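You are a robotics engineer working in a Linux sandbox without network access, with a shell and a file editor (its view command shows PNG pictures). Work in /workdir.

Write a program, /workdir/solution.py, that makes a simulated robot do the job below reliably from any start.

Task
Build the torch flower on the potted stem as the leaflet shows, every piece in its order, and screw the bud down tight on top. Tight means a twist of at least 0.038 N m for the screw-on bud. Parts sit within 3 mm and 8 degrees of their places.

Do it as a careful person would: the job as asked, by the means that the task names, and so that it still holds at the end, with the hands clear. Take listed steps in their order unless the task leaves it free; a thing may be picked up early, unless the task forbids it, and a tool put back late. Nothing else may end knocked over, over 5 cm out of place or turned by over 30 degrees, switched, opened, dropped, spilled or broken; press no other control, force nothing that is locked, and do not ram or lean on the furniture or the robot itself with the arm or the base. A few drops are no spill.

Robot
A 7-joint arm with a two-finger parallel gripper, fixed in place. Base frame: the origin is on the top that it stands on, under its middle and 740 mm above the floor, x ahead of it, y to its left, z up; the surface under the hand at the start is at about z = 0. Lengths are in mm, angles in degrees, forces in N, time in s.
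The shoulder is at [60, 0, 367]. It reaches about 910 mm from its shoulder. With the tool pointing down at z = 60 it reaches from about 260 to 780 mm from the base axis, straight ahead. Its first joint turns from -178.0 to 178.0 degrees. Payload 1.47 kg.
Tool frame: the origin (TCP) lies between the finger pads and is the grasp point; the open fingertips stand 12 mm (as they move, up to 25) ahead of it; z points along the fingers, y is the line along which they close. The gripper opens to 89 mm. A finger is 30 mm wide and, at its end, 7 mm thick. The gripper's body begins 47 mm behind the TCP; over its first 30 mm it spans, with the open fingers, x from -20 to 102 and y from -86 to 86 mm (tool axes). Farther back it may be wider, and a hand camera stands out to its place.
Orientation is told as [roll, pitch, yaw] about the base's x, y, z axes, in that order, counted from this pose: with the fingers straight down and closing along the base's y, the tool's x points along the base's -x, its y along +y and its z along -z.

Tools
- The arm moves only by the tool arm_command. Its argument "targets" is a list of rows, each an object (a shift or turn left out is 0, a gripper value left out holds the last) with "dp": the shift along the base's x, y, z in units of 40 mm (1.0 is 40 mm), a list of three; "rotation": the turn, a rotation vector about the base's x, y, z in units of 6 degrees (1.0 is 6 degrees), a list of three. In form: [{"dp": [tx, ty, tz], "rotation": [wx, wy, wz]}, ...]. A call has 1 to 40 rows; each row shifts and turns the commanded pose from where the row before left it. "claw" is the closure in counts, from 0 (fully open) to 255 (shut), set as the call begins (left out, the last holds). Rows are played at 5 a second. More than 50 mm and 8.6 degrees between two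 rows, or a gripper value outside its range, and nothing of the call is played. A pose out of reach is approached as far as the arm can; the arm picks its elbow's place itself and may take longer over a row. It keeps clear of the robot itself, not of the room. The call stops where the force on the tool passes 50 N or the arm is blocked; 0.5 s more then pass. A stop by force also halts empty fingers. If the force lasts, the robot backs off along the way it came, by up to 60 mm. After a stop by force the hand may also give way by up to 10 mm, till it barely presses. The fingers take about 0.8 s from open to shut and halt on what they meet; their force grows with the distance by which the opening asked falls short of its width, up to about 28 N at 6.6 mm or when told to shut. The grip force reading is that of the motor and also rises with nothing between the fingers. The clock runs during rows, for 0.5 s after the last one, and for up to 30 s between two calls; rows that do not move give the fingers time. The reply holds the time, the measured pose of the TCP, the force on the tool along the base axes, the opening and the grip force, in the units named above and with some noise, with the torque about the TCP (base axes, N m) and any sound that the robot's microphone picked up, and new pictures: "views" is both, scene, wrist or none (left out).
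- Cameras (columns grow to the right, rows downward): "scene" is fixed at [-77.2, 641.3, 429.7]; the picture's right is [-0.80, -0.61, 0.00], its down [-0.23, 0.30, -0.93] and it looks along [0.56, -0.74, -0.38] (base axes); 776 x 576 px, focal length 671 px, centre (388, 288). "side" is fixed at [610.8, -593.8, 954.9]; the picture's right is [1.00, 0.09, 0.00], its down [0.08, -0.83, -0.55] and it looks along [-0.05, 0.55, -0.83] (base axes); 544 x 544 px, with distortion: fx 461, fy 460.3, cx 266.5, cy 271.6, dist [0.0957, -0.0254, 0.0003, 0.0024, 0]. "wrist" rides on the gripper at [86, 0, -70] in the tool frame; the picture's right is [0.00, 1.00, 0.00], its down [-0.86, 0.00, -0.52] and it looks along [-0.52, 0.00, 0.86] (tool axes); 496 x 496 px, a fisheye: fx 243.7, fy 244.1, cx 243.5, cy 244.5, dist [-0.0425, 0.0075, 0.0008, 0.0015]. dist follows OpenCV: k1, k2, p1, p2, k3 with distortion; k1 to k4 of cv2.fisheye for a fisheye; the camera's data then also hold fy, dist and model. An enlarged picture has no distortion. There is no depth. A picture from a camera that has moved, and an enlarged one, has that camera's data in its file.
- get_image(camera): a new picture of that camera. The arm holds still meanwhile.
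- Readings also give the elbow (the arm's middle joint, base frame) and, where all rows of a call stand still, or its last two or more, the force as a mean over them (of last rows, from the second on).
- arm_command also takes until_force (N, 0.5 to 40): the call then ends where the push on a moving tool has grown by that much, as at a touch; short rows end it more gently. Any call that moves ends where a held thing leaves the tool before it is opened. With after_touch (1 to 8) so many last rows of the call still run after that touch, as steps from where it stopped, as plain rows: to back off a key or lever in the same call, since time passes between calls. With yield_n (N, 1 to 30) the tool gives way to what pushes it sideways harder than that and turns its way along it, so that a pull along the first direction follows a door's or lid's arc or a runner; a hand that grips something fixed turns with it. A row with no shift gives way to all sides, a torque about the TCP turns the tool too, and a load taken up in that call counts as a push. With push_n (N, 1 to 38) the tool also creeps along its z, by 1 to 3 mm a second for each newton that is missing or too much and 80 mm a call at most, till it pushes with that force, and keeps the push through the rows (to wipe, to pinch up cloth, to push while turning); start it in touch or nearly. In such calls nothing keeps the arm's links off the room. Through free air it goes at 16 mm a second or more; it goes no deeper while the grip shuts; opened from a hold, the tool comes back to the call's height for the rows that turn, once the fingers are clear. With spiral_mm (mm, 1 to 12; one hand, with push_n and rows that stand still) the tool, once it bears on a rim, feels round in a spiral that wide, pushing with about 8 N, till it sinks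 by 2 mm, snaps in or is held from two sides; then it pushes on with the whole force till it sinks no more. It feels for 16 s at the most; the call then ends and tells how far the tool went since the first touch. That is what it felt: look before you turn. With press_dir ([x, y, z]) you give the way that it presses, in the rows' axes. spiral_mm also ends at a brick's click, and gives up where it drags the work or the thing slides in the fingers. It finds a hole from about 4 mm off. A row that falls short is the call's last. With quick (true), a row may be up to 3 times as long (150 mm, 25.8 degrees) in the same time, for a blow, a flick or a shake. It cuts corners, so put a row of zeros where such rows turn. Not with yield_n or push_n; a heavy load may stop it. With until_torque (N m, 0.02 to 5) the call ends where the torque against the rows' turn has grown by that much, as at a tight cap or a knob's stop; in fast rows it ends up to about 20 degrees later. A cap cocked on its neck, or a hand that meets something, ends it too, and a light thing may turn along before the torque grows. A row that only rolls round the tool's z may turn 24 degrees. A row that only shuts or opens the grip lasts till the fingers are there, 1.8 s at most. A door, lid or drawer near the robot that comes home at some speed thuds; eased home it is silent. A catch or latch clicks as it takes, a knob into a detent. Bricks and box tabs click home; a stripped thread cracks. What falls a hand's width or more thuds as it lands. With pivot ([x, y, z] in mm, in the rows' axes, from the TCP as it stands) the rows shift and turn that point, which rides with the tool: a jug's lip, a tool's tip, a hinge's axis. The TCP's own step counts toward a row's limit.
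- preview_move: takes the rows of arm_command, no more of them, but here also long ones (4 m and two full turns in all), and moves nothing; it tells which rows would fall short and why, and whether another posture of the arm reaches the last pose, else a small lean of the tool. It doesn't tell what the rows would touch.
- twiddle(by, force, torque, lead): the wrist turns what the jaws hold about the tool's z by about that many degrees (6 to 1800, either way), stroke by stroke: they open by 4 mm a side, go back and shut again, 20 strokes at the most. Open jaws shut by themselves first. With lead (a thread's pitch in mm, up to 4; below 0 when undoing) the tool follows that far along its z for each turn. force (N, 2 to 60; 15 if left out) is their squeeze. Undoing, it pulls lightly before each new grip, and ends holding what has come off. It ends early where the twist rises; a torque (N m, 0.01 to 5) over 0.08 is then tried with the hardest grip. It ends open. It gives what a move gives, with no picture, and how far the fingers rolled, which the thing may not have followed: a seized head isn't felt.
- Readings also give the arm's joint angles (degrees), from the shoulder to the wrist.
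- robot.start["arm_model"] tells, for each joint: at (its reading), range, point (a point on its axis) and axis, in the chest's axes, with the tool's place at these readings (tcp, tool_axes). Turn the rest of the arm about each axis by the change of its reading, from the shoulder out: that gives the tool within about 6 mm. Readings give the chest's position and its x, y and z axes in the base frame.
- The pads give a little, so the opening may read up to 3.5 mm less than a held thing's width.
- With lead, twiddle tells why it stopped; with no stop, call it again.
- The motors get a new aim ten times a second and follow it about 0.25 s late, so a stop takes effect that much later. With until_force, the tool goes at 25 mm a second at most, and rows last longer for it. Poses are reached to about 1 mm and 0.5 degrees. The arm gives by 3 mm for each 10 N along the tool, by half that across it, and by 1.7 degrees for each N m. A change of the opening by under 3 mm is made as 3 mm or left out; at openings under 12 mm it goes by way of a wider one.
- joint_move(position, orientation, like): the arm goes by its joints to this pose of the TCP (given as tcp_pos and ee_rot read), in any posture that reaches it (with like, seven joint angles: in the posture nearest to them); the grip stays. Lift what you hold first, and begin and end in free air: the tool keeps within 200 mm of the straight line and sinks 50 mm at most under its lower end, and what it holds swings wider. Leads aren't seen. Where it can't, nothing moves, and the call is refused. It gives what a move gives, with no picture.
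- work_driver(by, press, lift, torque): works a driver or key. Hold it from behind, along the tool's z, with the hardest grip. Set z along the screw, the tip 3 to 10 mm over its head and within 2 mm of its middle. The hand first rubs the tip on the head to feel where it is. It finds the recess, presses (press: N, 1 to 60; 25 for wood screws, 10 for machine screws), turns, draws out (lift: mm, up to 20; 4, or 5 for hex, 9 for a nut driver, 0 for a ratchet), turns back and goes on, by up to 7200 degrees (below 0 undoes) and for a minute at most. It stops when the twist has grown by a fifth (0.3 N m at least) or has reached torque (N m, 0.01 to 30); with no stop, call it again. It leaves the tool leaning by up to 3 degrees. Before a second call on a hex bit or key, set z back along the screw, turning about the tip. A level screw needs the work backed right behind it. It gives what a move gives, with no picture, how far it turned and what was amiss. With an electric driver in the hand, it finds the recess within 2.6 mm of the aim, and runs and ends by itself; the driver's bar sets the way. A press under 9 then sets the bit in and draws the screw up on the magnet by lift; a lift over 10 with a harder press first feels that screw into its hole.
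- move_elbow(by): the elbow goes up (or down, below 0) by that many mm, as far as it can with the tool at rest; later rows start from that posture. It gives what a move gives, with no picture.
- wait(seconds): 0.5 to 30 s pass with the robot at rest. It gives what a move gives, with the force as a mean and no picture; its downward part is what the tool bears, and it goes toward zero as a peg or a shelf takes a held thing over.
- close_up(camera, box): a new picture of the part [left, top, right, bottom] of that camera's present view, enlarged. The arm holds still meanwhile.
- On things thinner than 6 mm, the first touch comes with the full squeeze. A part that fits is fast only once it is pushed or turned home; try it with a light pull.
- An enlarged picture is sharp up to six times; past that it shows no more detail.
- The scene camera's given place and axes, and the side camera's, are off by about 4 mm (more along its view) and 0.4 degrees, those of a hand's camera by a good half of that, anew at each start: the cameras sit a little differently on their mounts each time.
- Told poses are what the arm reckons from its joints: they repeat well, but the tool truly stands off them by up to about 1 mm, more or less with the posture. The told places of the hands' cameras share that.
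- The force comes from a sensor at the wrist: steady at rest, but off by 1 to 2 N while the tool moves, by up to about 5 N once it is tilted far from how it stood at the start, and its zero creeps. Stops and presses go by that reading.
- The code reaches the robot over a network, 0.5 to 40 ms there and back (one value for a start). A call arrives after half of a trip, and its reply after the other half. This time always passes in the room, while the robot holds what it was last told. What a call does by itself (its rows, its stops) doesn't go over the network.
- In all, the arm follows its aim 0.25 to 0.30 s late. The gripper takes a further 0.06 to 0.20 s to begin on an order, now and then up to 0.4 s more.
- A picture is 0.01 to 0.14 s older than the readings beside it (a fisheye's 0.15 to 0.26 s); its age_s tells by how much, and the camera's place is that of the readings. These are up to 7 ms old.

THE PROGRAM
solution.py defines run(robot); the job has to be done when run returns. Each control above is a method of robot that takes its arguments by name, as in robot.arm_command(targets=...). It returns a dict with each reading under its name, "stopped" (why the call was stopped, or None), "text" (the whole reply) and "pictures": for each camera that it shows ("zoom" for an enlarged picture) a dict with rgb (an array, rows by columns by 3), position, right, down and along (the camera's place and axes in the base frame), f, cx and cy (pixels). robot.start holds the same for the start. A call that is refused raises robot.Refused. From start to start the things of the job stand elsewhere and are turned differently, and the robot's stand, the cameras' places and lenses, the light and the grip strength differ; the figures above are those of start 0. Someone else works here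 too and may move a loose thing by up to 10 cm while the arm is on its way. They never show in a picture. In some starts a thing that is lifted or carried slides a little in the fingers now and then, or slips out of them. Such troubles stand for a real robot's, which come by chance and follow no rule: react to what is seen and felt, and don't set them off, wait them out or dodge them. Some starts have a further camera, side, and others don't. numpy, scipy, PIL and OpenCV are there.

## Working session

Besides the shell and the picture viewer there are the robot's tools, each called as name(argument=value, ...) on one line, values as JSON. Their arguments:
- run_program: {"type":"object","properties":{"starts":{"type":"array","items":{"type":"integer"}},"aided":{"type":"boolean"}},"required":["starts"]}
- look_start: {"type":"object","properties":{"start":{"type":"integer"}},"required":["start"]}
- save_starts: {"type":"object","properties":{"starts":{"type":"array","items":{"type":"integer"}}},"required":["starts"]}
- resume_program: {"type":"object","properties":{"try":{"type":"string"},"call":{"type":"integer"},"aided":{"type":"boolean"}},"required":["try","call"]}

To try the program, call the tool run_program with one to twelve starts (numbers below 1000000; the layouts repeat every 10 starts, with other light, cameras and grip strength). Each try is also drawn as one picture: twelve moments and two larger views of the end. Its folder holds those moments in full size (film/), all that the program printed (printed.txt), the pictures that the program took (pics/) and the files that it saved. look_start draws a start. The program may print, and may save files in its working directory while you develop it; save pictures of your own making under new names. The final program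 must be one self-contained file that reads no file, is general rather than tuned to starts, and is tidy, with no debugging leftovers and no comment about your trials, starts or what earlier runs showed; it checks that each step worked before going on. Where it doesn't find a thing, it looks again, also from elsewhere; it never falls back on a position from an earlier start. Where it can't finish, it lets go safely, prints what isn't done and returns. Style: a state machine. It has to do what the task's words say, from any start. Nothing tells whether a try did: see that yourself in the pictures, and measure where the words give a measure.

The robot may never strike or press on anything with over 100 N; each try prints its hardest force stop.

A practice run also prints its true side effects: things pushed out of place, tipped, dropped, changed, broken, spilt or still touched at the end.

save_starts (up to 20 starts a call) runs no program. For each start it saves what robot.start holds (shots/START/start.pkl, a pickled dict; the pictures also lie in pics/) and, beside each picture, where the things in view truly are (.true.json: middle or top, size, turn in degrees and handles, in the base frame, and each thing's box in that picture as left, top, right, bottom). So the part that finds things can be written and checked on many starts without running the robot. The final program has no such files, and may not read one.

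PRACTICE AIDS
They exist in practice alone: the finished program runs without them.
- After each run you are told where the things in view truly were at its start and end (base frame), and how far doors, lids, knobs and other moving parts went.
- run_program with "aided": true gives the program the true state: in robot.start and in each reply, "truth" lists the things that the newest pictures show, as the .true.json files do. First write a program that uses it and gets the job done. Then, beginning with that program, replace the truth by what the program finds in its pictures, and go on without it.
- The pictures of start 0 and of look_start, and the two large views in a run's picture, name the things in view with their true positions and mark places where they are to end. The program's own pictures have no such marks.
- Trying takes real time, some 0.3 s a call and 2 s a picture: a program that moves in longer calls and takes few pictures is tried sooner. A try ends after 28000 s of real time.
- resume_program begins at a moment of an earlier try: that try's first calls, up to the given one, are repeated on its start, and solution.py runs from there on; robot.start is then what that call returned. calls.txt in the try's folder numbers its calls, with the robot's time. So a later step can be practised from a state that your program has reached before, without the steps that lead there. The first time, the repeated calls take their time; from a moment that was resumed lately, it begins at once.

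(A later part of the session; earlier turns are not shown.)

```bash
cd /workdir; wc -l src/*; cat src/g_job.py
```

```text
  111 src/a_geometry.py
  200 src/b_shapes.py
  135 src/c_hand.py
  545 src/d_vision.py
  237 src/e_plan.py
  155 src/f_robot.py
  461 src/g_job.py
 1844 total


# ---------------------------------------------------------------------------------------------
# The job, as a state machine.
# ---------------------------------------------------------------------------------------------

State = enum.Enum("State", "SURVEY CHOOSE SEARCH REACH PICK CARRY THREAD RELEASE INSPECT ADJUST "
                           "SET_DOWN SCREW RECOVER FINISH GIVE_UP END")

MOST_PLANS, MOST_SURVEYS, MOST_PROBES = 12, 7, 12
YAW_TOLERANCE, HEIGHT_TOLERANCE = 4.0, 2.5
BUD_ENTRY = 5.0


def azimuth(point):
    return math.degrees(math.atan2(point[1] - BASE[1], point[0] - BASE[0]))


def station(bearing, radius, lean, height=316.0):
    """A pose from which the hand camera looks down on the table."""
    return pose(BASE) @ turn(UP, bearing) @ pose((radius, 0, height)) @ tool_axes(180, lean)


def upright_fit(spread, rise=0.01):
    """The spread for a thing that stands upright."""
    return 0.01, 0.01, 0.01, spread, spread, rise


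class Feeler:
    """Where the stem may be, as seen from where it was thought to be, while a bore feels for it."""

    SLIDES, ENTERS = 0.6, 1.8

    def __init__(self, least_known):
        self.places = lattice(np.arange(-4.5, 4.6, 0.3), np.arange(-4.5, 4.6, 0.3), [0])
        along = self.places @ least_known
        spread = norm(self.places) ** 2 - 0.6 * along ** 2
        self.belief = (1 + spread / 0.5) ** -2.5

    def likeliest(self, radius):
        near = above(-norm(self.places[:, None] - self.places), -radius, 0.8)
        return self.places[(near @ self.belief).argmax()]

    def stopped(self, offset, entered):
        """Takes note of a try that met the stem's tip, or entered and caught on its side."""
        off = norm(self.places[:, :2] - offset[:2])
        missed = above(off, self.ENTERS, 1.0)
        self.belief *= 0.02 + (above(off, self.SLIDES, 0.7) * (1 - missed) if entered else missed)


def upright(where):
    """A nearly upright pose without its tilt."""
    return placed(turn(UP, heading(where)), where[:3, 3])


class Job:
    def __init__(self, robot):
        self.hand = Hand(robot)
        self.fixed = np.zeros((2 * Ground.COUNT,) * 2, np.float32)
        self.pot, self.loose, self.stack, self.facing = None, [], [], 0.0
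        self.plan = self.chosen = self.held = self.on_stem = self.last_seen = self.fault = None
        self.tried, self.plans_made, self.surveys, self.adjustments = [], 0, 0, 0

    def run(self, state=State.SURVEY):
        while state is not State.END:
            try:
                state = getattr(self, state.name.lower())()
            except Slipped:
                state = self.after_slip()
            except (Blocked, self.hand.robot.Refused):
                state = State.END if state in (State.FINISH, State.GIVE_UP) else State.RECOVER

    # What is known -------------------------------------------------------------------------

    @property
    def kind(self):
        return LEAFLET[len(self.stack)][0]

    @property
    def level(self):
        return SOIL + sum(kind.rise for kind, _ in LEAFLET[:len(self.stack)])

    def plant(self, stem=True):
        if self.pot is None:
            return []
        own = [Thing(POT, self.pot)] + [Thing(STEM, self.pot)] * stem
        return own + [Thing(thing.kind, self.pot @ thing.pose) for thing in self.stack]

    def room(self, without=None, stem=True):
        return Room(self.fixed, self.plant(stem) + [t for t in self.loose if t is not without])

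    def seats(self):
        """Every pose on the stem that is right for the piece in turn; the bow sets the facing."""
        kind, yaw = LEAFLET[len(self.stack)]
        level = STEM_TOP - BUD_ENTRY if kind is BUD else self.level
        return raised(self.pot, level) @ turn(UP, self.facing + yaw) @ spins(MOSS if kind is BOW else kind)

    def nearest_seat(self, where):
        seats = self.seats()
        if len(seats) > 9:
            return placed(upright(where), seats[0, :3, 3])
        return seats[angle_between(seats, where).argmin()]

    def go(self, target, like=None):
        if like is None:
            like = self.hand.arm.postures(target[None])[0][0]
        if self.hand.held_width:
            self.hand.travel(target, like, self.room(), carry(self.held, self.kind.points[::9]))
        else:
            self.hand.travel(target, like, self.room())

    def next_piece(self, placed_thing):
        self.stack.append(Thing(placed_thing.kind, inverse(self.pot) @ placed_thing.pose))
        self.tried, self.plans_made, self.adjustments = [], 0, 0
        return State.CHOOSE

    # Finding things ------------------------------------------------------------------------

    def scan(self, stations, around=None):
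        """Wide pictures from the stations, and enlarged ones of what looks like parts."""
        wide, tiles = [], []
        self.hand.open(0)
        for target in stations:
            try:
                self.go(target)
            except Blocked:
                continue
            wide.append(self.hand.look())
            if self.pot is None:
                self.hand.lens.learn_cast(wide)
            known = self.plant() + self.loose
            tiles += [self.hand.look_at(*tile) for tile in worth_enlarging(wide[-1], known, around)]
        return wide, tiles

    def missing(self):
        kinds = [kind for kind, _ in LEAFLET[len(self.stack):]]
        for thing in self.loose:
            kinds.remove(thing.kind)
        return sorted(kinds, key=lambda kind: -kind.extent)

    def take_stock(self, views, around=None):
        for kind in self.missing():
            found = find_part(kind, views, self.plant() + self.loose, around)
            if found:
                self.loose.append(found)

    def survey(self):
        """Looks over the whole table for the pot, the parts and what is in the way."""
        self.surveys += 1
        if self.surveys > MOST_SURVEYS:
            return self.fail("the pot or a part was not found")
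        side = 1 if self.surveys % 2 else -1
        outer = [station(side * b, 412, 28) for b in np.arange(105, -106, -35) - 9 * (self.surveys // 2 % 2)]
        inner = [station(side * b, 385, 6) for b in np.arange(-88, 89, 44) + 7 * (self.surveys % 3 - 1)]
        known, self.pot = self.pot, self.pot if self.stack else None
        wide, tiles = self.scan(outer + inner)
        ground = Ground(wide)
        fits = [Fit(POT, guess, [view for view in tiles + wide if view.shows(guess[:3, 3] + 30 * UP)], 6,
                    upright_fit(10)) for guess in ground.pots()]
        best = max(fits, key=lambda fit: fit.match)
        self.pot = known
        if best.match > 0.5:
            self.pot = pose((*best.pose[:2, 3], 0))
        if self.pot is None:
            return State.SURVEY
        if not self.hand.lens.calibrated:
            self.calibrate([(POT, view) for view in tiles if view.shows(best.middle)])
        self.take_stock(tiles)
        self.fixed = Room.fixtures(ground, self.plant() + self.loose)
        return State.CHOOSE

    def calibrate(self, sightings):
        """Looks at the stem and the pot from three sides, to learn where the camera sits."""
        self.hand.open(WIDEST)
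        tip = self.pot[:3, 3] + STEM_TOP * UP
        for side in (60, 180, 300):
            self.go(placed(tool_axes(azimuth(tip) + side, 0), tip + 45 * UP))
            sightings += [(STEM, self.hand.look_at(tip - 6 * UP, 14)),
                          (POT, self.hand.look_at(self.pot[:3, 3] + SOIL * UP, 55))]
        self.pot = calibrate(self.hand.lens, self.pot, sightings)

    def search(self):
        """Looks from nearby for a part that is not where it was, and then everywhere."""
        around, self.last_seen = self.last_seen, None
        if around is None:
            return State.SURVEY
        radius = norm((around - BASE)[:2])
        reach = np.clip(radius, 340, 520)
        lean = np.clip(24 + (radius - reach) / 12, 8, 40)
        stations = [station(azimuth(around) + side, reach, lean, 290) for side in (-16, 0, 16)]
        self.take_stock(self.scan(stations, around)[1], around)
        return State.CHOOSE

    def lose(self, thing):
        self.loose, self.last_seen = [t for t in self.loose if t is not thing], thing.middle
        return State.SEARCH

    # Taking a part -------------------------------------------------------------------------

    def choose(self):
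        """Plans the grasp of the piece that is next on the leaflet."""
        self.plans_made += 1
        if self.plans_made > MOST_PLANS:
            return self.fail("it could not be put on the stem")
        things = [thing for thing in self.loose if thing.kind is self.kind]
        if not things:
            return State.SEARCH
        plans = [(Planner(self.hand.arm, self.seats(), self.room(thing), self.room(thing, False),
                          self.tried, False).best(thing), thing) for thing in things]
        self.plan, self.chosen = min(plans, key=lambda p: p[0].cost if p[0] else math.inf)
        return State.REACH if self.plan else self.lose(self.chosen)

    def reach(self):
        """Goes near the part and makes sure that it still lies as planned."""
        plan = self.plan
        self.tried.append(plan.pick)
        self.hand.open(plan.grasps.opening)
        self.go(backed_off(plan.pick), plan.over_pick)
        self.tried.pop()
        view = self.hand.look_at(plan.thing.middle, self.kind.extent + 12)
        others = [thing for thing in self.loose if thing is not self.chosen]
        fit = Fit(self.kind, plan.thing.pose, [view], 4, (2, 2, 3, 2, 2, 0.5), others)
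        shift, angle = misfit(self.kind, plan.thing.pose, fit.pose)
        if fit.match < 0.6 or shift > 3.5 or angle > 8:
            return self.lose(self.chosen)
        plan.pick = shifted(plan.pick, fit.middle - plan.thing.middle)
        plan.thing = fit
        return State.PICK

    def take(self, plan):
        """Feels its way onto the part and grips it; leaves it be if that does not go as planned."""
        hand = self.hand
        hand.move(backed_off(plan.pick))
        hand.feel([(plan.pick @ pose((0, 0, -9)), 5), (raised(plan.pick, -0.6), 1.5)])
        if distance(hand.tool, plan.pick) < 3.5 and hand.grip(plan.grasps.width, self.kind.soft):
            self.held = inverse(hand.tool) @ plan.thing.pose
            self.held[1, 3] -= carry(self.held, self.kind.middle[None])[0, 1]
            return True
        self.tried.append(plan.pick)
        hand.open(plan.grasps.opening)
        hand.move(backed_off(plan.pick), step=15)
        return False

    def pick(self):
        hand, plan = self.hand, self.plan
        if not self.take(plan):
            return self.lose(self.chosen)
        self.loose.remove(self.chosen)
        self.tried.append(plan.pick)
        lifted = raised(hand.tool, 14)
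        if hand.feel([(lifted, 4)], 12):
            return State.SET_DOWN
        if under_plate(np.concatenate([plan.thing.points, carry(lifted, plan.grasps.skin)])):
            hand.move(backed_off(lifted), step=15)
        return State.CARRY

    def set_down(self):
        """Lays the part back where it came from, to take it anew."""
        hand, plan = self.hand, self.plan
        if distance(hand.tool, plan.pick) > 30:
            self.go(raised(backed_off(plan.pick), 25), plan.over_pick)
            hand.feel([(raised(plan.pick, 25), 5)])
        hand.feel([(raised(plan.pick, 1), 2)])
        hand.open(plan.grasps.opening)
        hand.move(backed_off(hand.tool), step=15)
        return self.lose(plan.thing)

    # Putting it on the stem ----------------------------------------------------------------

    def see_held(self):
        """Measures how the part lies between the fingers; tells whether it was made out."""
        kind = self.kind.squeezed(self.held[1, :3], self.hand.opening)
        view = self.hand.look_at(Thing(kind, self.hand.tool @ self.held).middle, kind.extent + 14)
        about = pose((0, 0, tip_reach(self.hand.opening) - 4))
        best = Fit(kind, view.tool @ self.held, [view], 3, (2, 4, 6, 0.8, 1, 0.8), frame=view.tool)
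        enough = best.match + 0.15
        for swung, slid in itertools.product((0, 14, -14, 30, -30), (0, 6, 12)):
            if best.match > 0.85:
                break
            guess = pose((0, 0, slid)) @ about @ turn(EY, swung) @ inverse(about) @ self.held
            fit = Fit(kind, view.tool @ guess, [view], 4, (2, 6, 6, 2.5, 1, 2.5), frame=view.tool)
            best = fit if fit.match > max(enough, best.match) else best
        self.held = inverse(view.tool) @ best.pose
        return best.match > 0.55

    def home(self):
        """The tool's pose that has the held part on its seat."""
        return self.nearest_seat(self.plan.home @ self.held) @ inverse(self.held)

    def beside(self, tool, side):
        """A pose over the stem, so far to one side that neither hand nor part hides its top."""
        load, eye = carry(self.held, self.kind.points[::3]), CAMERA[:3, 3]
        high = aloft(tool, np.concatenate([self.plan.grasps.skin, load]))
        shaft = self.pot[:3, 3] + lattice([-4, 4], [-4, 4], STEM_TOP - np.arange(0, 26, 5))
        for offset in range(30, 150, 5):
            there = shifted(high, side * offset * tool[:3, 1])
            seen = carry(inverse(there), shaft)
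            if not (behind_hand(seen, self.hand.opening).any()
                    or (unit(seen - eye) @ unit(load - eye).T).max() > 0.9995):
                break
        return there

    def carry(self):
        """Brings the part over the stem, and measures both as they stand."""
        hand = self.hand
        tip = self.pot[:3, 3] + (STEM_TOP - 10) * UP
        self.go(self.beside(self.plan.home, 1), self.plan.over_home)
        views = [hand.look_at(tip, 20)]
        if not self.see_held() or angle_between(self.home(), self.plan.home) > 40:
            return State.SET_DOWN
        hand.move(self.beside(self.home(), -1), rest=1)
        views.append(hand.look_at(tip, 20))
        stem = Fit(stem_above(max(self.level + 2, 210)), self.pot, views, 5, upright_fit(4, 0.5))
        if stem.match < 0.5:
            self.set_down()
            return State.SURVEY
        self.pot = pose((*stem.pose[:2, 3], 0))
        return State.THREAD

    def thread(self):
        """Feels for the stem with the bore, then slides the part down as far as the hand can go."""
        hand, is_bud = self.hand, self.kind is BUD
        feeler = Feeler(unit(hand.tool[:3, 0] * (1, 1, 0)))
        seat_level, clear, entered = self.seats()[0, 2, 3], STEM_TOP + 5, False
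        for _ in range(MOST_PROBES):
            line = shifted(self.home(), feeler.likeliest(Feeler.ENTERS if is_bud else Feeler.SLIDES))
            ready, past = (raised(line, z - seat_level) for z in (clear, STEM_TOP - (7 if is_bud else 17)))
            hand.move(raised(ready, max(0, hand.aim[2, 3] - ready[2, 3])), ready, rest=not entered)
            caught = hand.feel([(past, 1.6)], 3.5)
            base = (hand.tool @ self.held)[:3, 3]
            entered = base[2] < STEM_TOP - 3.4
            if not caught or (entered and is_bud):
                break
            feeler.stopped(base - self.pot[:3, 3], entered)
            clear = base[2] + 2.5 if entered else STEM_TOP + 5
            hand.move(raised(hand.aim, clear - base[2]), rest=not entered)
            if not entered and not self.see_held():
                return State.SET_DOWN
        if not entered:
            return State.SET_DOWN
        if not caught and not is_bud:
            lowest = max(0, STEM_TOP - self.level - stem_room(self.held, hand.opening),
                         0.5 - self.room(stem=False).hand_gap(line[None], self.plan.grasps.skin)[0])
            end = raised(line, min(lowest, hand.aim[2, 3] - line[2, 3]))
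            hand.feel([(raised(end, min(5, hand.aim[2, 3] - end[2, 3])), 5), (end, 1.2)], 5)
        return State.RELEASE

    def release(self):
        self.hand.open(self.plan.grasps.opening)
        self.last_seen = self.hand.tool[:3, 3]
        self.on_stem = Thing(self.kind, self.nearest_seat(self.hand.tool @ self.held))
        self.hand.move(backed_off(self.hand.aim), step=12)
        return State.INSPECT

    def see_on_stem(self):
        """The piece in turn as it sits on the stem, or None if it is not there."""
        kind, seat, hand = self.kind, self.on_stem.pose, self.hand
        hand.move(aloft(hand.aim, hand_skin(hand.opening)))
        hand.open(WIDEST)
        views = []
        over = station(azimuth(seat[:3, 3]), norm((seat[:3, 3] - BASE)[:2]) - 25, 15, 290)
        over = raised(over, 35 * (kind is BUD))
        self.go(shifted(over, 55 * over[:3, 1]))
        views.append(hand.look_at(self.on_stem.middle, kind.extent + 14))
        hand.move(shifted(over, -55 * over[:3, 1]), rest=1)
        views.append(hand.look_at(self.on_stem.middle, kind.extent + 14))
        period = 360 / kind.folds if kind.folds else 1
        yaws = sorted(np.arange(-period / 2, period / 2, 12) + period / 2 % 12, key=abs) if kind.folds else [0]
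        best = None
        for rise, yaw in itertools.product((0, 7), yaws):
            fit = Fit(kind, raised(seat, rise) @ turn(UP, yaw), views, 4, (3, 3, 12, 0.8, 0.8, 3))
            best = max(best or fit, fit, key=lambda fit: fit.match)
            if best.match > 0.8:
                break
        return best if best.match > 0.5 else None

    def inspect(self):
        """Checks that the piece is on the stem, down on the one before and rightly turned."""
        found = self.see_on_stem()
        if found is None:
            return State.SEARCH
        self.on_stem, seat = found, self.nearest_seat(found.pose)
        if self.kind is BUD:
            return State.SCREW
        wrong = (abs(wrap(heading(found.pose) - heading(seat))) > YAW_TOLERANCE
                 or found.pose[2, 3] - seat[2, 3] > HEIGHT_TOLERANCE)
        if wrong and self.adjustments < 3:
            return State.ADJUST
        if self.kind is BOW:
            self.facing = heading(seat)
        return self.next_piece(Thing(self.kind, placed(upright(found.pose), seat[:3, 3])))

    def adjust(self):
        """Takes the piece again where it sits, and turns it or presses it to its place."""
        hand, seat = self.hand, self.nearest_seat(self.on_stem.pose)
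        self.adjustments += 1
        rise = self.on_stem.pose[2, 3] - seat[2, 3]
        thing = Thing(self.kind, placed(upright(self.on_stem.pose),
                                        seat[:3, 3] + rise * (rise > HEIGHT_TOLERANCE) * UP))
        room = self.room(stem=False)
        plan = Planner(hand.arm, seat[None], room, room, self.tried, True).best(thing)
        if plan is None:
            self.adjustments = math.inf
            return State.INSPECT
        self.plan = plan
        hand.open(plan.grasps.opening)
        self.go(backed_off(plan.pick), plan.over_pick)
        if not self.take(plan):
            return State.INSPECT
        hand.command("arm_command", [hand.aim], targets=[{}])
        self.see_held()
        error = wrap(heading(seat) - heading(hand.tool @ self.held))
        axis = pose((hand.tool @ self.held)[:3, 3])
        turned = axis @ turn(UP, np.linspace(0, error, 2 + int(abs(error) / 3))) @ inverse(axis) @ hand.aim
        hand.feel([(tool, 3) for tool in turned]
                  + [(raised(turned[-1], seat[2, 3] - thing.pose[2, 3]), 2)], 6)
        self.see_held()
        return State.RELEASE

    # The bud, and the end ------------------------------------------------------------------

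    def screw(self):
        return State.FINISH

    def after_slip(self):
        self.last_seen = self.hand.tool[:3, 3]
        self.hand.open(self.plan.grasps.opening)
        if norm(self.last_seen[:2] - self.pot[:2, 3]) < 40:
            return State.RELEASE
        return State.SEARCH

    def recover(self):
        """After a move that did not get through: puts back what is held, and plans anew."""
        self.plans_made += 1
        if self.plans_made > MOST_PLANS:
            return self.fail("the arm could not get there")
        self.hand.follow([(raised(self.hand.tool, 20), 10)])
        if self.hand.held_width:
            return State.SET_DOWN
        return State.CHOOSE if self.pot is not None else State.SURVEY

    def fail(self, fault):
        self.fault = fault
        return State.GIVE_UP

    def give_up(self):
        names = ", ".join(kind.name for kind, _ in LEAFLET[len(self.stack):])
        print(f"Not done: {names}. Stopped at the {self.kind.name}: {self.fault}.")
        if self.hand.held_width:
            self.set_down()
        return State.FINISH

    def finish(self):
        """Takes the open hand up and away."""
        self.hand.move(aloft(self.hand.aim, hand_skin(self.hand.opening)))
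        self.hand.open(WIDEST)
        return State.END


def run(robot):
    Job(robot).run()
```

```bash
cd /workdir; cat src/f_robot.py src/e_plan.py
```

```text
# ---------------------------------------------------------------------------------------------
# Moving and looking.
# ---------------------------------------------------------------------------------------------

class Slipped(Exception):
    """What the hand held is no longer in it."""


class Blocked(Exception):
    """The tool did not get to where it was sent."""


class Hand:
    """The robot's controls, in terms of poses of the tool."""

    def __init__(self, robot):
        self.robot, self.reading, self.arm = robot, robot.start, Arm(robot.start)
        self.lens, self.bias, self.held_width = Lens(), np.zeros(3), None
        self.fisheye = self.view(robot.start["pictures"]["wrist"])
        self.aim = self.tool

    @property
    def tool(self):
        axes = Rotation.from_euler("xyz", self.reading["ee_rot"], degrees=True).as_matrix()
        return pose(self.reading["tcp_pos"] + self.bias, axes @ FINGERS_DOWN)

    @property
    def joints(self):
        return np.radians(self.reading["joint angles"])

    @property
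    def opening(self):
        return self.reading["grip_width"]

    def command(self, control, course, **arguments):
        """Runs a control that should lead along a course of poses; tells whether it did."""
        reply = getattr(self.robot, control)(**arguments)
        self.reading = {**self.reading, **reply}
        tool = self.tool
        if reply["stopped"]:
            course = np.concatenate([between(p, q, np.linspace(0, 1, 30))
                                     for p, q in zip([self.aim, *course], course)])
            course = [course[(distance(course, tool) + angle_between(course, tool)).argmin()]]
        near = distance(course[-1], tool) < 6 and angle_between(course[-1], tool) < 3
        self.aim = course[-1] if near else tool
        if self.held_width and (self.opening < 0.5 * self.held_width or "left" in str(reply["stopped"])):
            self.held_width, self.aim = None, tool
            raise Slipped
        return near and not reply["stopped"]

    def follow(self, legs, rest=0, **arguments):
        """Goes straight through legs of (pose, mm per row); tells whether it got to the end."""
        rows, aims = [], [self.aim]
        for target, step in legs:
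            shift = target[:3, 3] - aims[-1][:3, 3]
            spin = np.degrees(rotation_vector(target[:3, :3] @ aims[-1][:3, :3].T))
            count = max(1, math.ceil(max(norm(shift) / step, norm(spin) / 7)))
            rows += [{"dp": (shift / count / 40).tolist(), "rotation": (spin / count / 6).tolist()}] * count
            aims += list(between(aims[-1], target, np.arange(1, count + 1) / count))
        rows, aims = rows + [{}] * rest, aims[1:] + aims[-1:] * rest
        return all(self.command("arm_command", aims[i:i + 40], targets=rows[i:i + 40], **arguments)
                   for i in range(0, len(rows), 40))

    def move(self, *targets, step=35, rest=0):
        if not self.follow([(target, step) for target in targets], rest):
            raise Blocked

    def feel(self, legs, force=4.0):
        """Follows legs till something pushes back; tells whether something did."""
        return not self.follow(legs, until_force=force)

    def open(self, opening):
        self.held_width = None
        claw = round(float(np.clip(255 * (1 - opening / WIDEST), 0, 255)))
        self.command("arm_command", [self.aim], targets=[{}], claw=claw)

    def grip(self, width, gently=False):
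        """Closes the fingers; tells whether they hold something about that wide."""
        asked = width - 6.5 if gently else 0
        self.open(asked)
        if max(0.72 * width - 2, asked + 1.2) < self.opening < 1.1 * width + 3:
            self.held_width = self.opening
        return self.held_width is not None

    def travel(self, target, like, room, load=np.zeros((0, 3))):
        """Goes up, across over the stem and down to a pose, with the arm's posture near like."""
        points = np.concatenate([hand_skin(self.opening)[::2], load])
        high = aloft(target, points)
        if distance(aloft(self.aim, points), self.aim) > 3:
            self.move(aloft(self.aim, points))
        last, reached = self.arm.solve(high, like)
        if not reached:
            raise Blocked
        for joints in self.stages(self.joints, last, points, room, 3):
            self.swing(joints)
        self.move(high, target, rest=1)

    def stages(self, first, last, points, room, depth):
        """Postures on the way from first to last, so close that the tool keeps to a free course."""
        path = np.linspace(first, last, 15)
        tools = self.arm.forward(path)[0]
        places = tools[:, :3, 3]
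        plain = (norm(places - np.linspace(places[0], places[-1], 15)).max() < 120
                 and places[:, 2].min() > places[[0, -1], 2].min() - 15
                 and places[:, 2].max() < places[[0, -1], 2].max() + 25
                 and room.gap(carry(tools[2:-2], points), room.wide).min() > 8
                 and room.clears_arm(self.arm, path[2:-2]).all())
        if plain or not depth:
            return [last]
        outward = (places[7] - BASE) * (1, 1, 0)
        radius = np.clip(norm((places[[0, -1]] - BASE)[:, :2]).mean(), 390, 470)
        middle = placed(tools[7], BASE + radius * unit(outward) + places[[0, -1], 2].mean() * UP)
        joints, reached = self.arm.solve(aloft(middle, points), path[7])
        if not reached:
            return [last]
        return (self.stages(first, joints, points, room, depth - 1)
                + self.stages(joints, last, points, room, depth - 1))

    def swing(self, joints):
        """Goes to a posture by the joints, or else along the course that these would take."""
        target = self.arm.forward(joints)[0]
        orientation = Rotation.from_matrix(target[:3, :3] @ FINGERS_DOWN).as_euler("xyz", degrees=True)
        try:
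            there = self.command("joint_move", [target], position=(target[:3, 3] - self.bias).tolist(),
                                 orientation=orientation.tolist(), like=np.degrees(joints).tolist())
        except self.robot.Refused:
            count = 2 + int(np.abs(joints - self.joints).max() / 0.1)
            course = self.arm.forward(np.linspace(self.joints, joints, count)[1:])[0]
            there = self.follow([(tool, 45) for tool in course])
        if not there:
            raise Blocked

    def view(self, picture):
        seat = pose(picture["position"], squared_up([picture[k] for k in ("right", "down", "along")]))
        tool = seat @ inverse(CAMERA)
        self.bias = tool[:3, 3] - self.reading["tcp_pos"]
        return View(picture, tool, self.opening, self.lens)

    def look(self):
        reply = self.robot.get_image(camera="wrist")
        self.reading = {**self.reading, **reply}
        return self.view(reply["pictures"]["wrist"])

    def look_at(self, point, radius):
        """An enlarged picture of the ball of that radius about a point."""
        wide = self.fisheye
        wide.tool = self.tool
        half = np.clip(1.1 * wide.focal[0] * math.asin(min(radius / norm(point - wide.eye), 0.9)), 21, 190)
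        middle = np.clip(wide.project(point), half + 1, wide.size - half - 1)
        corner = np.round(middle - half).astype(int)
        reply = self.robot.close_up(camera="wrist", box=[*corner.tolist(), *(corner + int(2 * half)).tolist()])
        self.reading = {**self.reading, **reply}
        return self.view(reply["pictures"]["zoom"])


# ---------------------------------------------------------------------------------------------
# Planning.  Each grasp is weighed at the part and at the stem together.
# ---------------------------------------------------------------------------------------------

LEANS = np.array([-60, -45, -36, -28, -15, 0, 10, 20, 30, 38, 46, 55, 62, 70, 80, 90, 105, 120])
HEADINGS = np.arange(0, 360, 10)
SIGHT_LINE = 44.0  # the lean at which the hand camera looks along a held part's bore
APPROACH = 45.0
CARRY_LEVEL = STEM_TOP + 25
BASE = np.array([60.0, 0, 0])
PLATE = np.array([(-137, -137, 65), (137, 217, 102)], float)
COLUMNS = [(0, 0, 128, 102), (60, 0, 66, 420), (-90, 168, 36, 900)]


class Room:
    """The heights of all that the hand has to keep off, on a grid over the table.

    The plate of the robot's stand floats above the table, so things may lie under its edge.
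    """

    CELL = Ground.CELL / 2

    def __init__(self, fixed, things=()):
        heights = fixed.copy()
        for thing in things:
            np.maximum.at(heights, self.cells(thing.points), thing.points[:, 2])
        self.beneath = cv2.dilate(heights, disc(2))
        (x0, x1), (y0, y1) = self.cells(PLATE)
        np.maximum(heights[x0:x1 + 1, y0:y1 + 1], PLATE[1, 2], out=heights[x0:x1 + 1, y0:y1 + 1])
        self.near = cv2.dilate(heights, disc(2))
        self.wide = cv2.dilate(heights, np.ones((17, 17)))
        self.widest = cv2.dilate(heights, np.ones((47, 47)))

    @classmethod
    def fixtures(cls, ground, things):
        """The grid for the furniture, the boards and the robot's own columns."""
        size = (2 * Ground.COUNT,) * 2
        steps = Ground.START + cls.CELL * np.arange(size[0])
        points = lattice(steps, steps, [0])
        heights = cv2.resize(ground.furniture(), size, interpolation=cv2.INTER_NEAREST).ravel()
        for middle, radius in [(0 * UP, 340)] + [(t.middle, t.kind.radius + 30) for t in things]:
            heights[(heights > 100) & (norm((points - middle)[:, :2]) < radius)] = 0
        for where, halves in ground.boards():
            inside = (np.abs(carry(inverse(where), points)[:, :2]) < halves).all(1)
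            heights[inside] = np.maximum(heights[inside], BOARD_TOP)
        for x, y, radius, height in COLUMNS:
            heights[norm(points - (x, y, 0)) < radius] = height
        return heights.reshape(size).astype(np.float32)

    @classmethod
    def cells(cls, points):
        cells = ((points[..., :2] - Ground.START) / cls.CELL + 0.5).astype(np.int32)
        cells = np.clip(cells, 0, 2 * Ground.COUNT - 1)
        return cells[..., 0], cells[..., 1]

    def gap(self, points, heights):
        """How high the lowest of each set of points is above what lies under it."""
        return (points[..., 2] - heights[self.cells(points)]).min(-1)

    def hand_gap(self, tools, skin):
        gaps = []
        for some in np.array_split(tools, 1 + len(tools) // 400):
            points = carry(some, skin)
            cells, z = self.cells(points), points[..., 2]
            gaps.append((z - np.where(z < PLATE[0, 2], self.beneath[cells], self.near[cells])).min(1))
        return np.concatenate(gaps)

    def clears_arm(self, arm, joints):
        return self.gap(arm.links(joints), self.widest) > 50


def stem_room(held, width):
    """How much stem may stand above the base of a held part before it meets the hand."""
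    steps = np.arange(0, 210, 3.0)
    blocked = box_gap(carry(held, steps[:, None] * UP), BODY_BOXES) < 6.5
    blocked |= box_gap(carry(held, steps[:, None] * UP), finger_boxes(width)) < 4
    return np.where(blocked.any(-1), steps[blocked.argmax(-1)], steps[-1])


class Grasps:
    """All the ways to take one grip on a part: poses of the tool in the part's frame."""

    def __init__(self, kind, half, low, high, headings):
        self.width, self.opening = 2 * half, 2 * half + (9 if half < 10 else 12)
        self.skin = hand_skin(self.opening, self.width)
        middle, tip = (low + high) / 2 * UP, tip_reach(self.width)
        stiff = kind.points[kind.points[:, 1] > (-7.5 if kind is BOW else -np.inf)]
        root = 7 * unit(stiff * (1, 1, 0)) + 2.5 * UP
        solid = np.concatenate([root + share * (stiff - root) for share in (0.4, 0.7, 1)])
        solid = solid[np.unique(np.round(solid / 1.7), axis=0, return_index=True)[1]]

        front = np.full((301, 301), -999.0)
        for (x0, y0, _), (x1, y1, z) in hand_boxes(self.opening, self.width + 1 + 2 * kind.soft):
            patch = front[math.floor(x0) + 149:math.ceil(x1) + 152,
                          math.ceil(y0) + 150:math.floor(y1) + 151]
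            np.maximum(patch, z, out=patch)

        found = []
        for lean, across in itertools.product(LEANS, (-19, -15, -11, -6, 0, 6, 11, 15, 19)):
            axes = tool_axes(headings, lean)
            local = carry(inverse(axes), solid - middle) + (across, 0, 0)
            x, y = np.moveaxis(np.round(local[..., :2]).astype(int) + 150, -1, 0)
            deepest = (front[x, y] - local[..., 2]).max(1) + 0.3
            for along in tip - np.array([-6, -3, -0.5, 1.5, 3.5, 6, 9, 14]):
                for k in np.flatnonzero(deepest < along + 2.5):
                    spot = pose((across, 0, max(along, deepest[k])))
                    found.append((pose(middle) @ axes[k] @ inverse(spot), lean))
        poses, leans = (np.array(column) for column in zip(*found))

        heights = np.linspace(low, high, 40)
        x, _, z = np.moveaxis(carry(inverse(poses), heights[:, None] * UP), -1, 0)
        inside = np.minimum(np.minimum(15 - abs(x), tip - z), (11 - abs(x) + tip - z) / 1.4)
        contact = np.mean(np.clip(inside / 1.5, 0, 1), -1) * (high - low)
        keep = contact > 1.5
        self.poses, self.leans, self.contact = poses[keep], leans[keep], contact[keep]
        self.stem_room = np.concatenate([stem_room(inverse(some), self.width)
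                                         for some in np.array_split(self.poses, 20)])


@functools.cache
def grasps_of(kind):
    return [Grasps(kind, *grip) for grip in kind.grips]


def backed_off(tools):
    return tools @ pose((0, 0, -APPROACH))


def aloft(tools, points):
    """The tools raised till their points pass over the stem, and drawn away from the arm's base."""
    rise = np.maximum(CARRY_LEVEL - carry(tools, points)[..., 2].min(-1), 0)
    outward = (tools[..., :3, 3] - BASE) * (1, 1, 0)
    return raised(shifted(tools, unit(outward) * np.maximum(290 - norm(outward), 0)[..., None]), rise)


def under_plate(points):
    return ((points > PLATE[0] - (4, 4, 99)) & (points < PLATE[1] + 4)).all(-1).any(-1)


def postures_between(arm, lows, highs, room):
    """Postures at both ends of straight ways, and the worst strain along them."""
    joints, strain = arm.postures(lows)
    strain = np.where(room.clears_arm(arm, joints), strain, np.inf)
    for share in (0.33, 0.67, 1):
        lower = joints
        joints, reached = arm.solve(lows + share * (highs - lows), lower, 14)
        smooth = np.abs(joints - lower).max(-1) < 0.9
        strain = np.where(reached & smooth, np.maximum(strain, arm.strain(joints)), np.inf)
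    return joints, strain


@dataclasses.dataclass
class Plan:
    """A grasp: the tool's poses at the part and at its seat, and the arm's postures over them."""
    cost: float
    thing: Thing
    grasps: Grasps
    pick: np.ndarray
    over_pick: np.ndarray
    home: np.ndarray
    over_home: np.ndarray


class Planner:
    """Finds the best way to bring a part to any of its seats on the stem.

    room holds all but the part itself; stack_room also leaves out the stem.
    tried are poses of the tool that have not worked.
    """

    def __init__(self, arm, seats, room, stack_room, tried, on_stem):
        self.arm, self.seats, self.room, self.stack_room = arm, seats, room, stack_room
        self.tried, self.on_stem = tried, on_stem
        self.level, self.fall_cost = seats[0, 2, 3], 0.04 if len(seats) > 9 else 0.12
        tools = placed(tool_axes(HEADINGS[:, None], LEANS), seats[0, :3, 3] + 22 * UP)
        self.joints, self.strain = postures_between(
            arm, tools, raised(tools, CARRY_LEVEL - self.level), stack_room)

    def best(self, thing):
        starts = thing.pose @ flips(thing.kind)[:1 if self.on_stem else 2]
        best = None
        for start, grasps in itertools.product(starts, grasps_of(thing.kind)):
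            costs, homes, over_homes = self.weigh(thing.kind, start, grasps)
            order = np.argsort(costs)[:np.isfinite(costs).sum()]
            for batch in np.array_split(order, 1 + len(order) // 1000):
                if not len(batch) or (best and costs[batch[0]] + 0.5 > best.cost):
                    break
                for i, more, joints in self.feasible(Thing(thing.kind, start), grasps, batch, homes):
                    if not best or costs[i] + more < best.cost:
                        best = Plan(costs[i] + more, Thing(thing.kind, start), grasps,
                                    start @ grasps.poses[i], joints, homes[i], over_homes[i])
        return best

    def drops(self, grasps):
        return np.maximum(0, STEM_TOP - self.level - grasps.stem_room)

    def weigh(self, kind, start, grasps):
        """Each grasp's cost before obstacles, with its best pose and posture at the stem."""
        sideways = grasps.poses[:, :3, 1] @ np.swapaxes(self.seats[:, :3, :3], 1, 2)
        backs = np.round(np.degrees(np.arctan2(-sideways[..., 0], sideways[..., 1])) / 10)
        backs, leans = backs.astype(int) % 36, np.searchsorted(LEANS, grasps.leans)
        seat = self.strain[backs, leans].argmin(0)
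        cells = backs[seat, np.arange(len(seat))], leans
        picks, drops = start @ grasps.poses, self.drops(grasps)
        costs = (self.strain[cells] + 22 / grasps.contact + self.fall_cost * drops + (drops > 3)
                 + ((180 - tilt(picks)) / 50) ** 2 + (picks[:, 2, 1] / 0.26) ** 2
                 + (grasps.leans / 90) ** 2 + 3 * np.sin(np.radians(grasps.leans - SIGHT_LINE)) ** 2
                 + (grasps.leans < -10) * (6 if kind is BUD else 1))
        costs[(tilt(picks) < 100) | (drops > (0 if self.on_stem else STEM_TOP - self.level - 3))] = np.inf
        for failed in self.tried:
            costs += 8 * np.exp(-(angle_between(picks, failed) / 35) ** 2) * (distance(picks, failed) < 50)
        return costs, self.seats[seat] @ grasps.poses, self.joints[cells]

    def feasible(self, thing, grasps, batch, homes):
        """Those of a batch that the room and the arm allow, with their added cost and posture."""
        picks = thing.pose @ grasps.poses[batch]
        gaps = self.room.hand_gap(picks, grasps.skin)
        free = np.flatnonzero(gaps > 0.6)
        ways = np.round(picks[free, :3, 1:3].reshape(-1, 6) * 8)
        alike = np.unique(np.c_[ways, gaps[free] > 1.8], axis=0, return_index=True)[1]
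        batch, picks, gaps = batch[free[alike]], picks[free[alike]], gaps[free[alike]]
        if not len(batch):
            return []
        hovers = backed_off(picks)
        highs = aloft(hovers, grasps.skin)
        joints, costs = postures_between(self.arm, picks, highs, self.room)
        for share in (0, 0.25, 0.5, 0.75):
            points = carry(hovers + share * (highs - hovers), grasps.skin)
            costs[self.room.gap(points, self.room.near) < 2] = np.inf
        costs[under_plate(thing.points[::5] + (hovers - picks)[:, None, :3, 3])] = np.inf
        short = 0.6 - self.stack_room.hand_gap(
            raised(homes[batch], self.drops(grasps)[batch]), grasps.skin)
        costs[short > (0 if self.on_stem else 60)] = np.inf
        costs += 1.2 / gaps + self.fall_cost * np.maximum(short, 0)
        return [option for option in zip(batch, costs, joints) if option[1] < np.inf]
```

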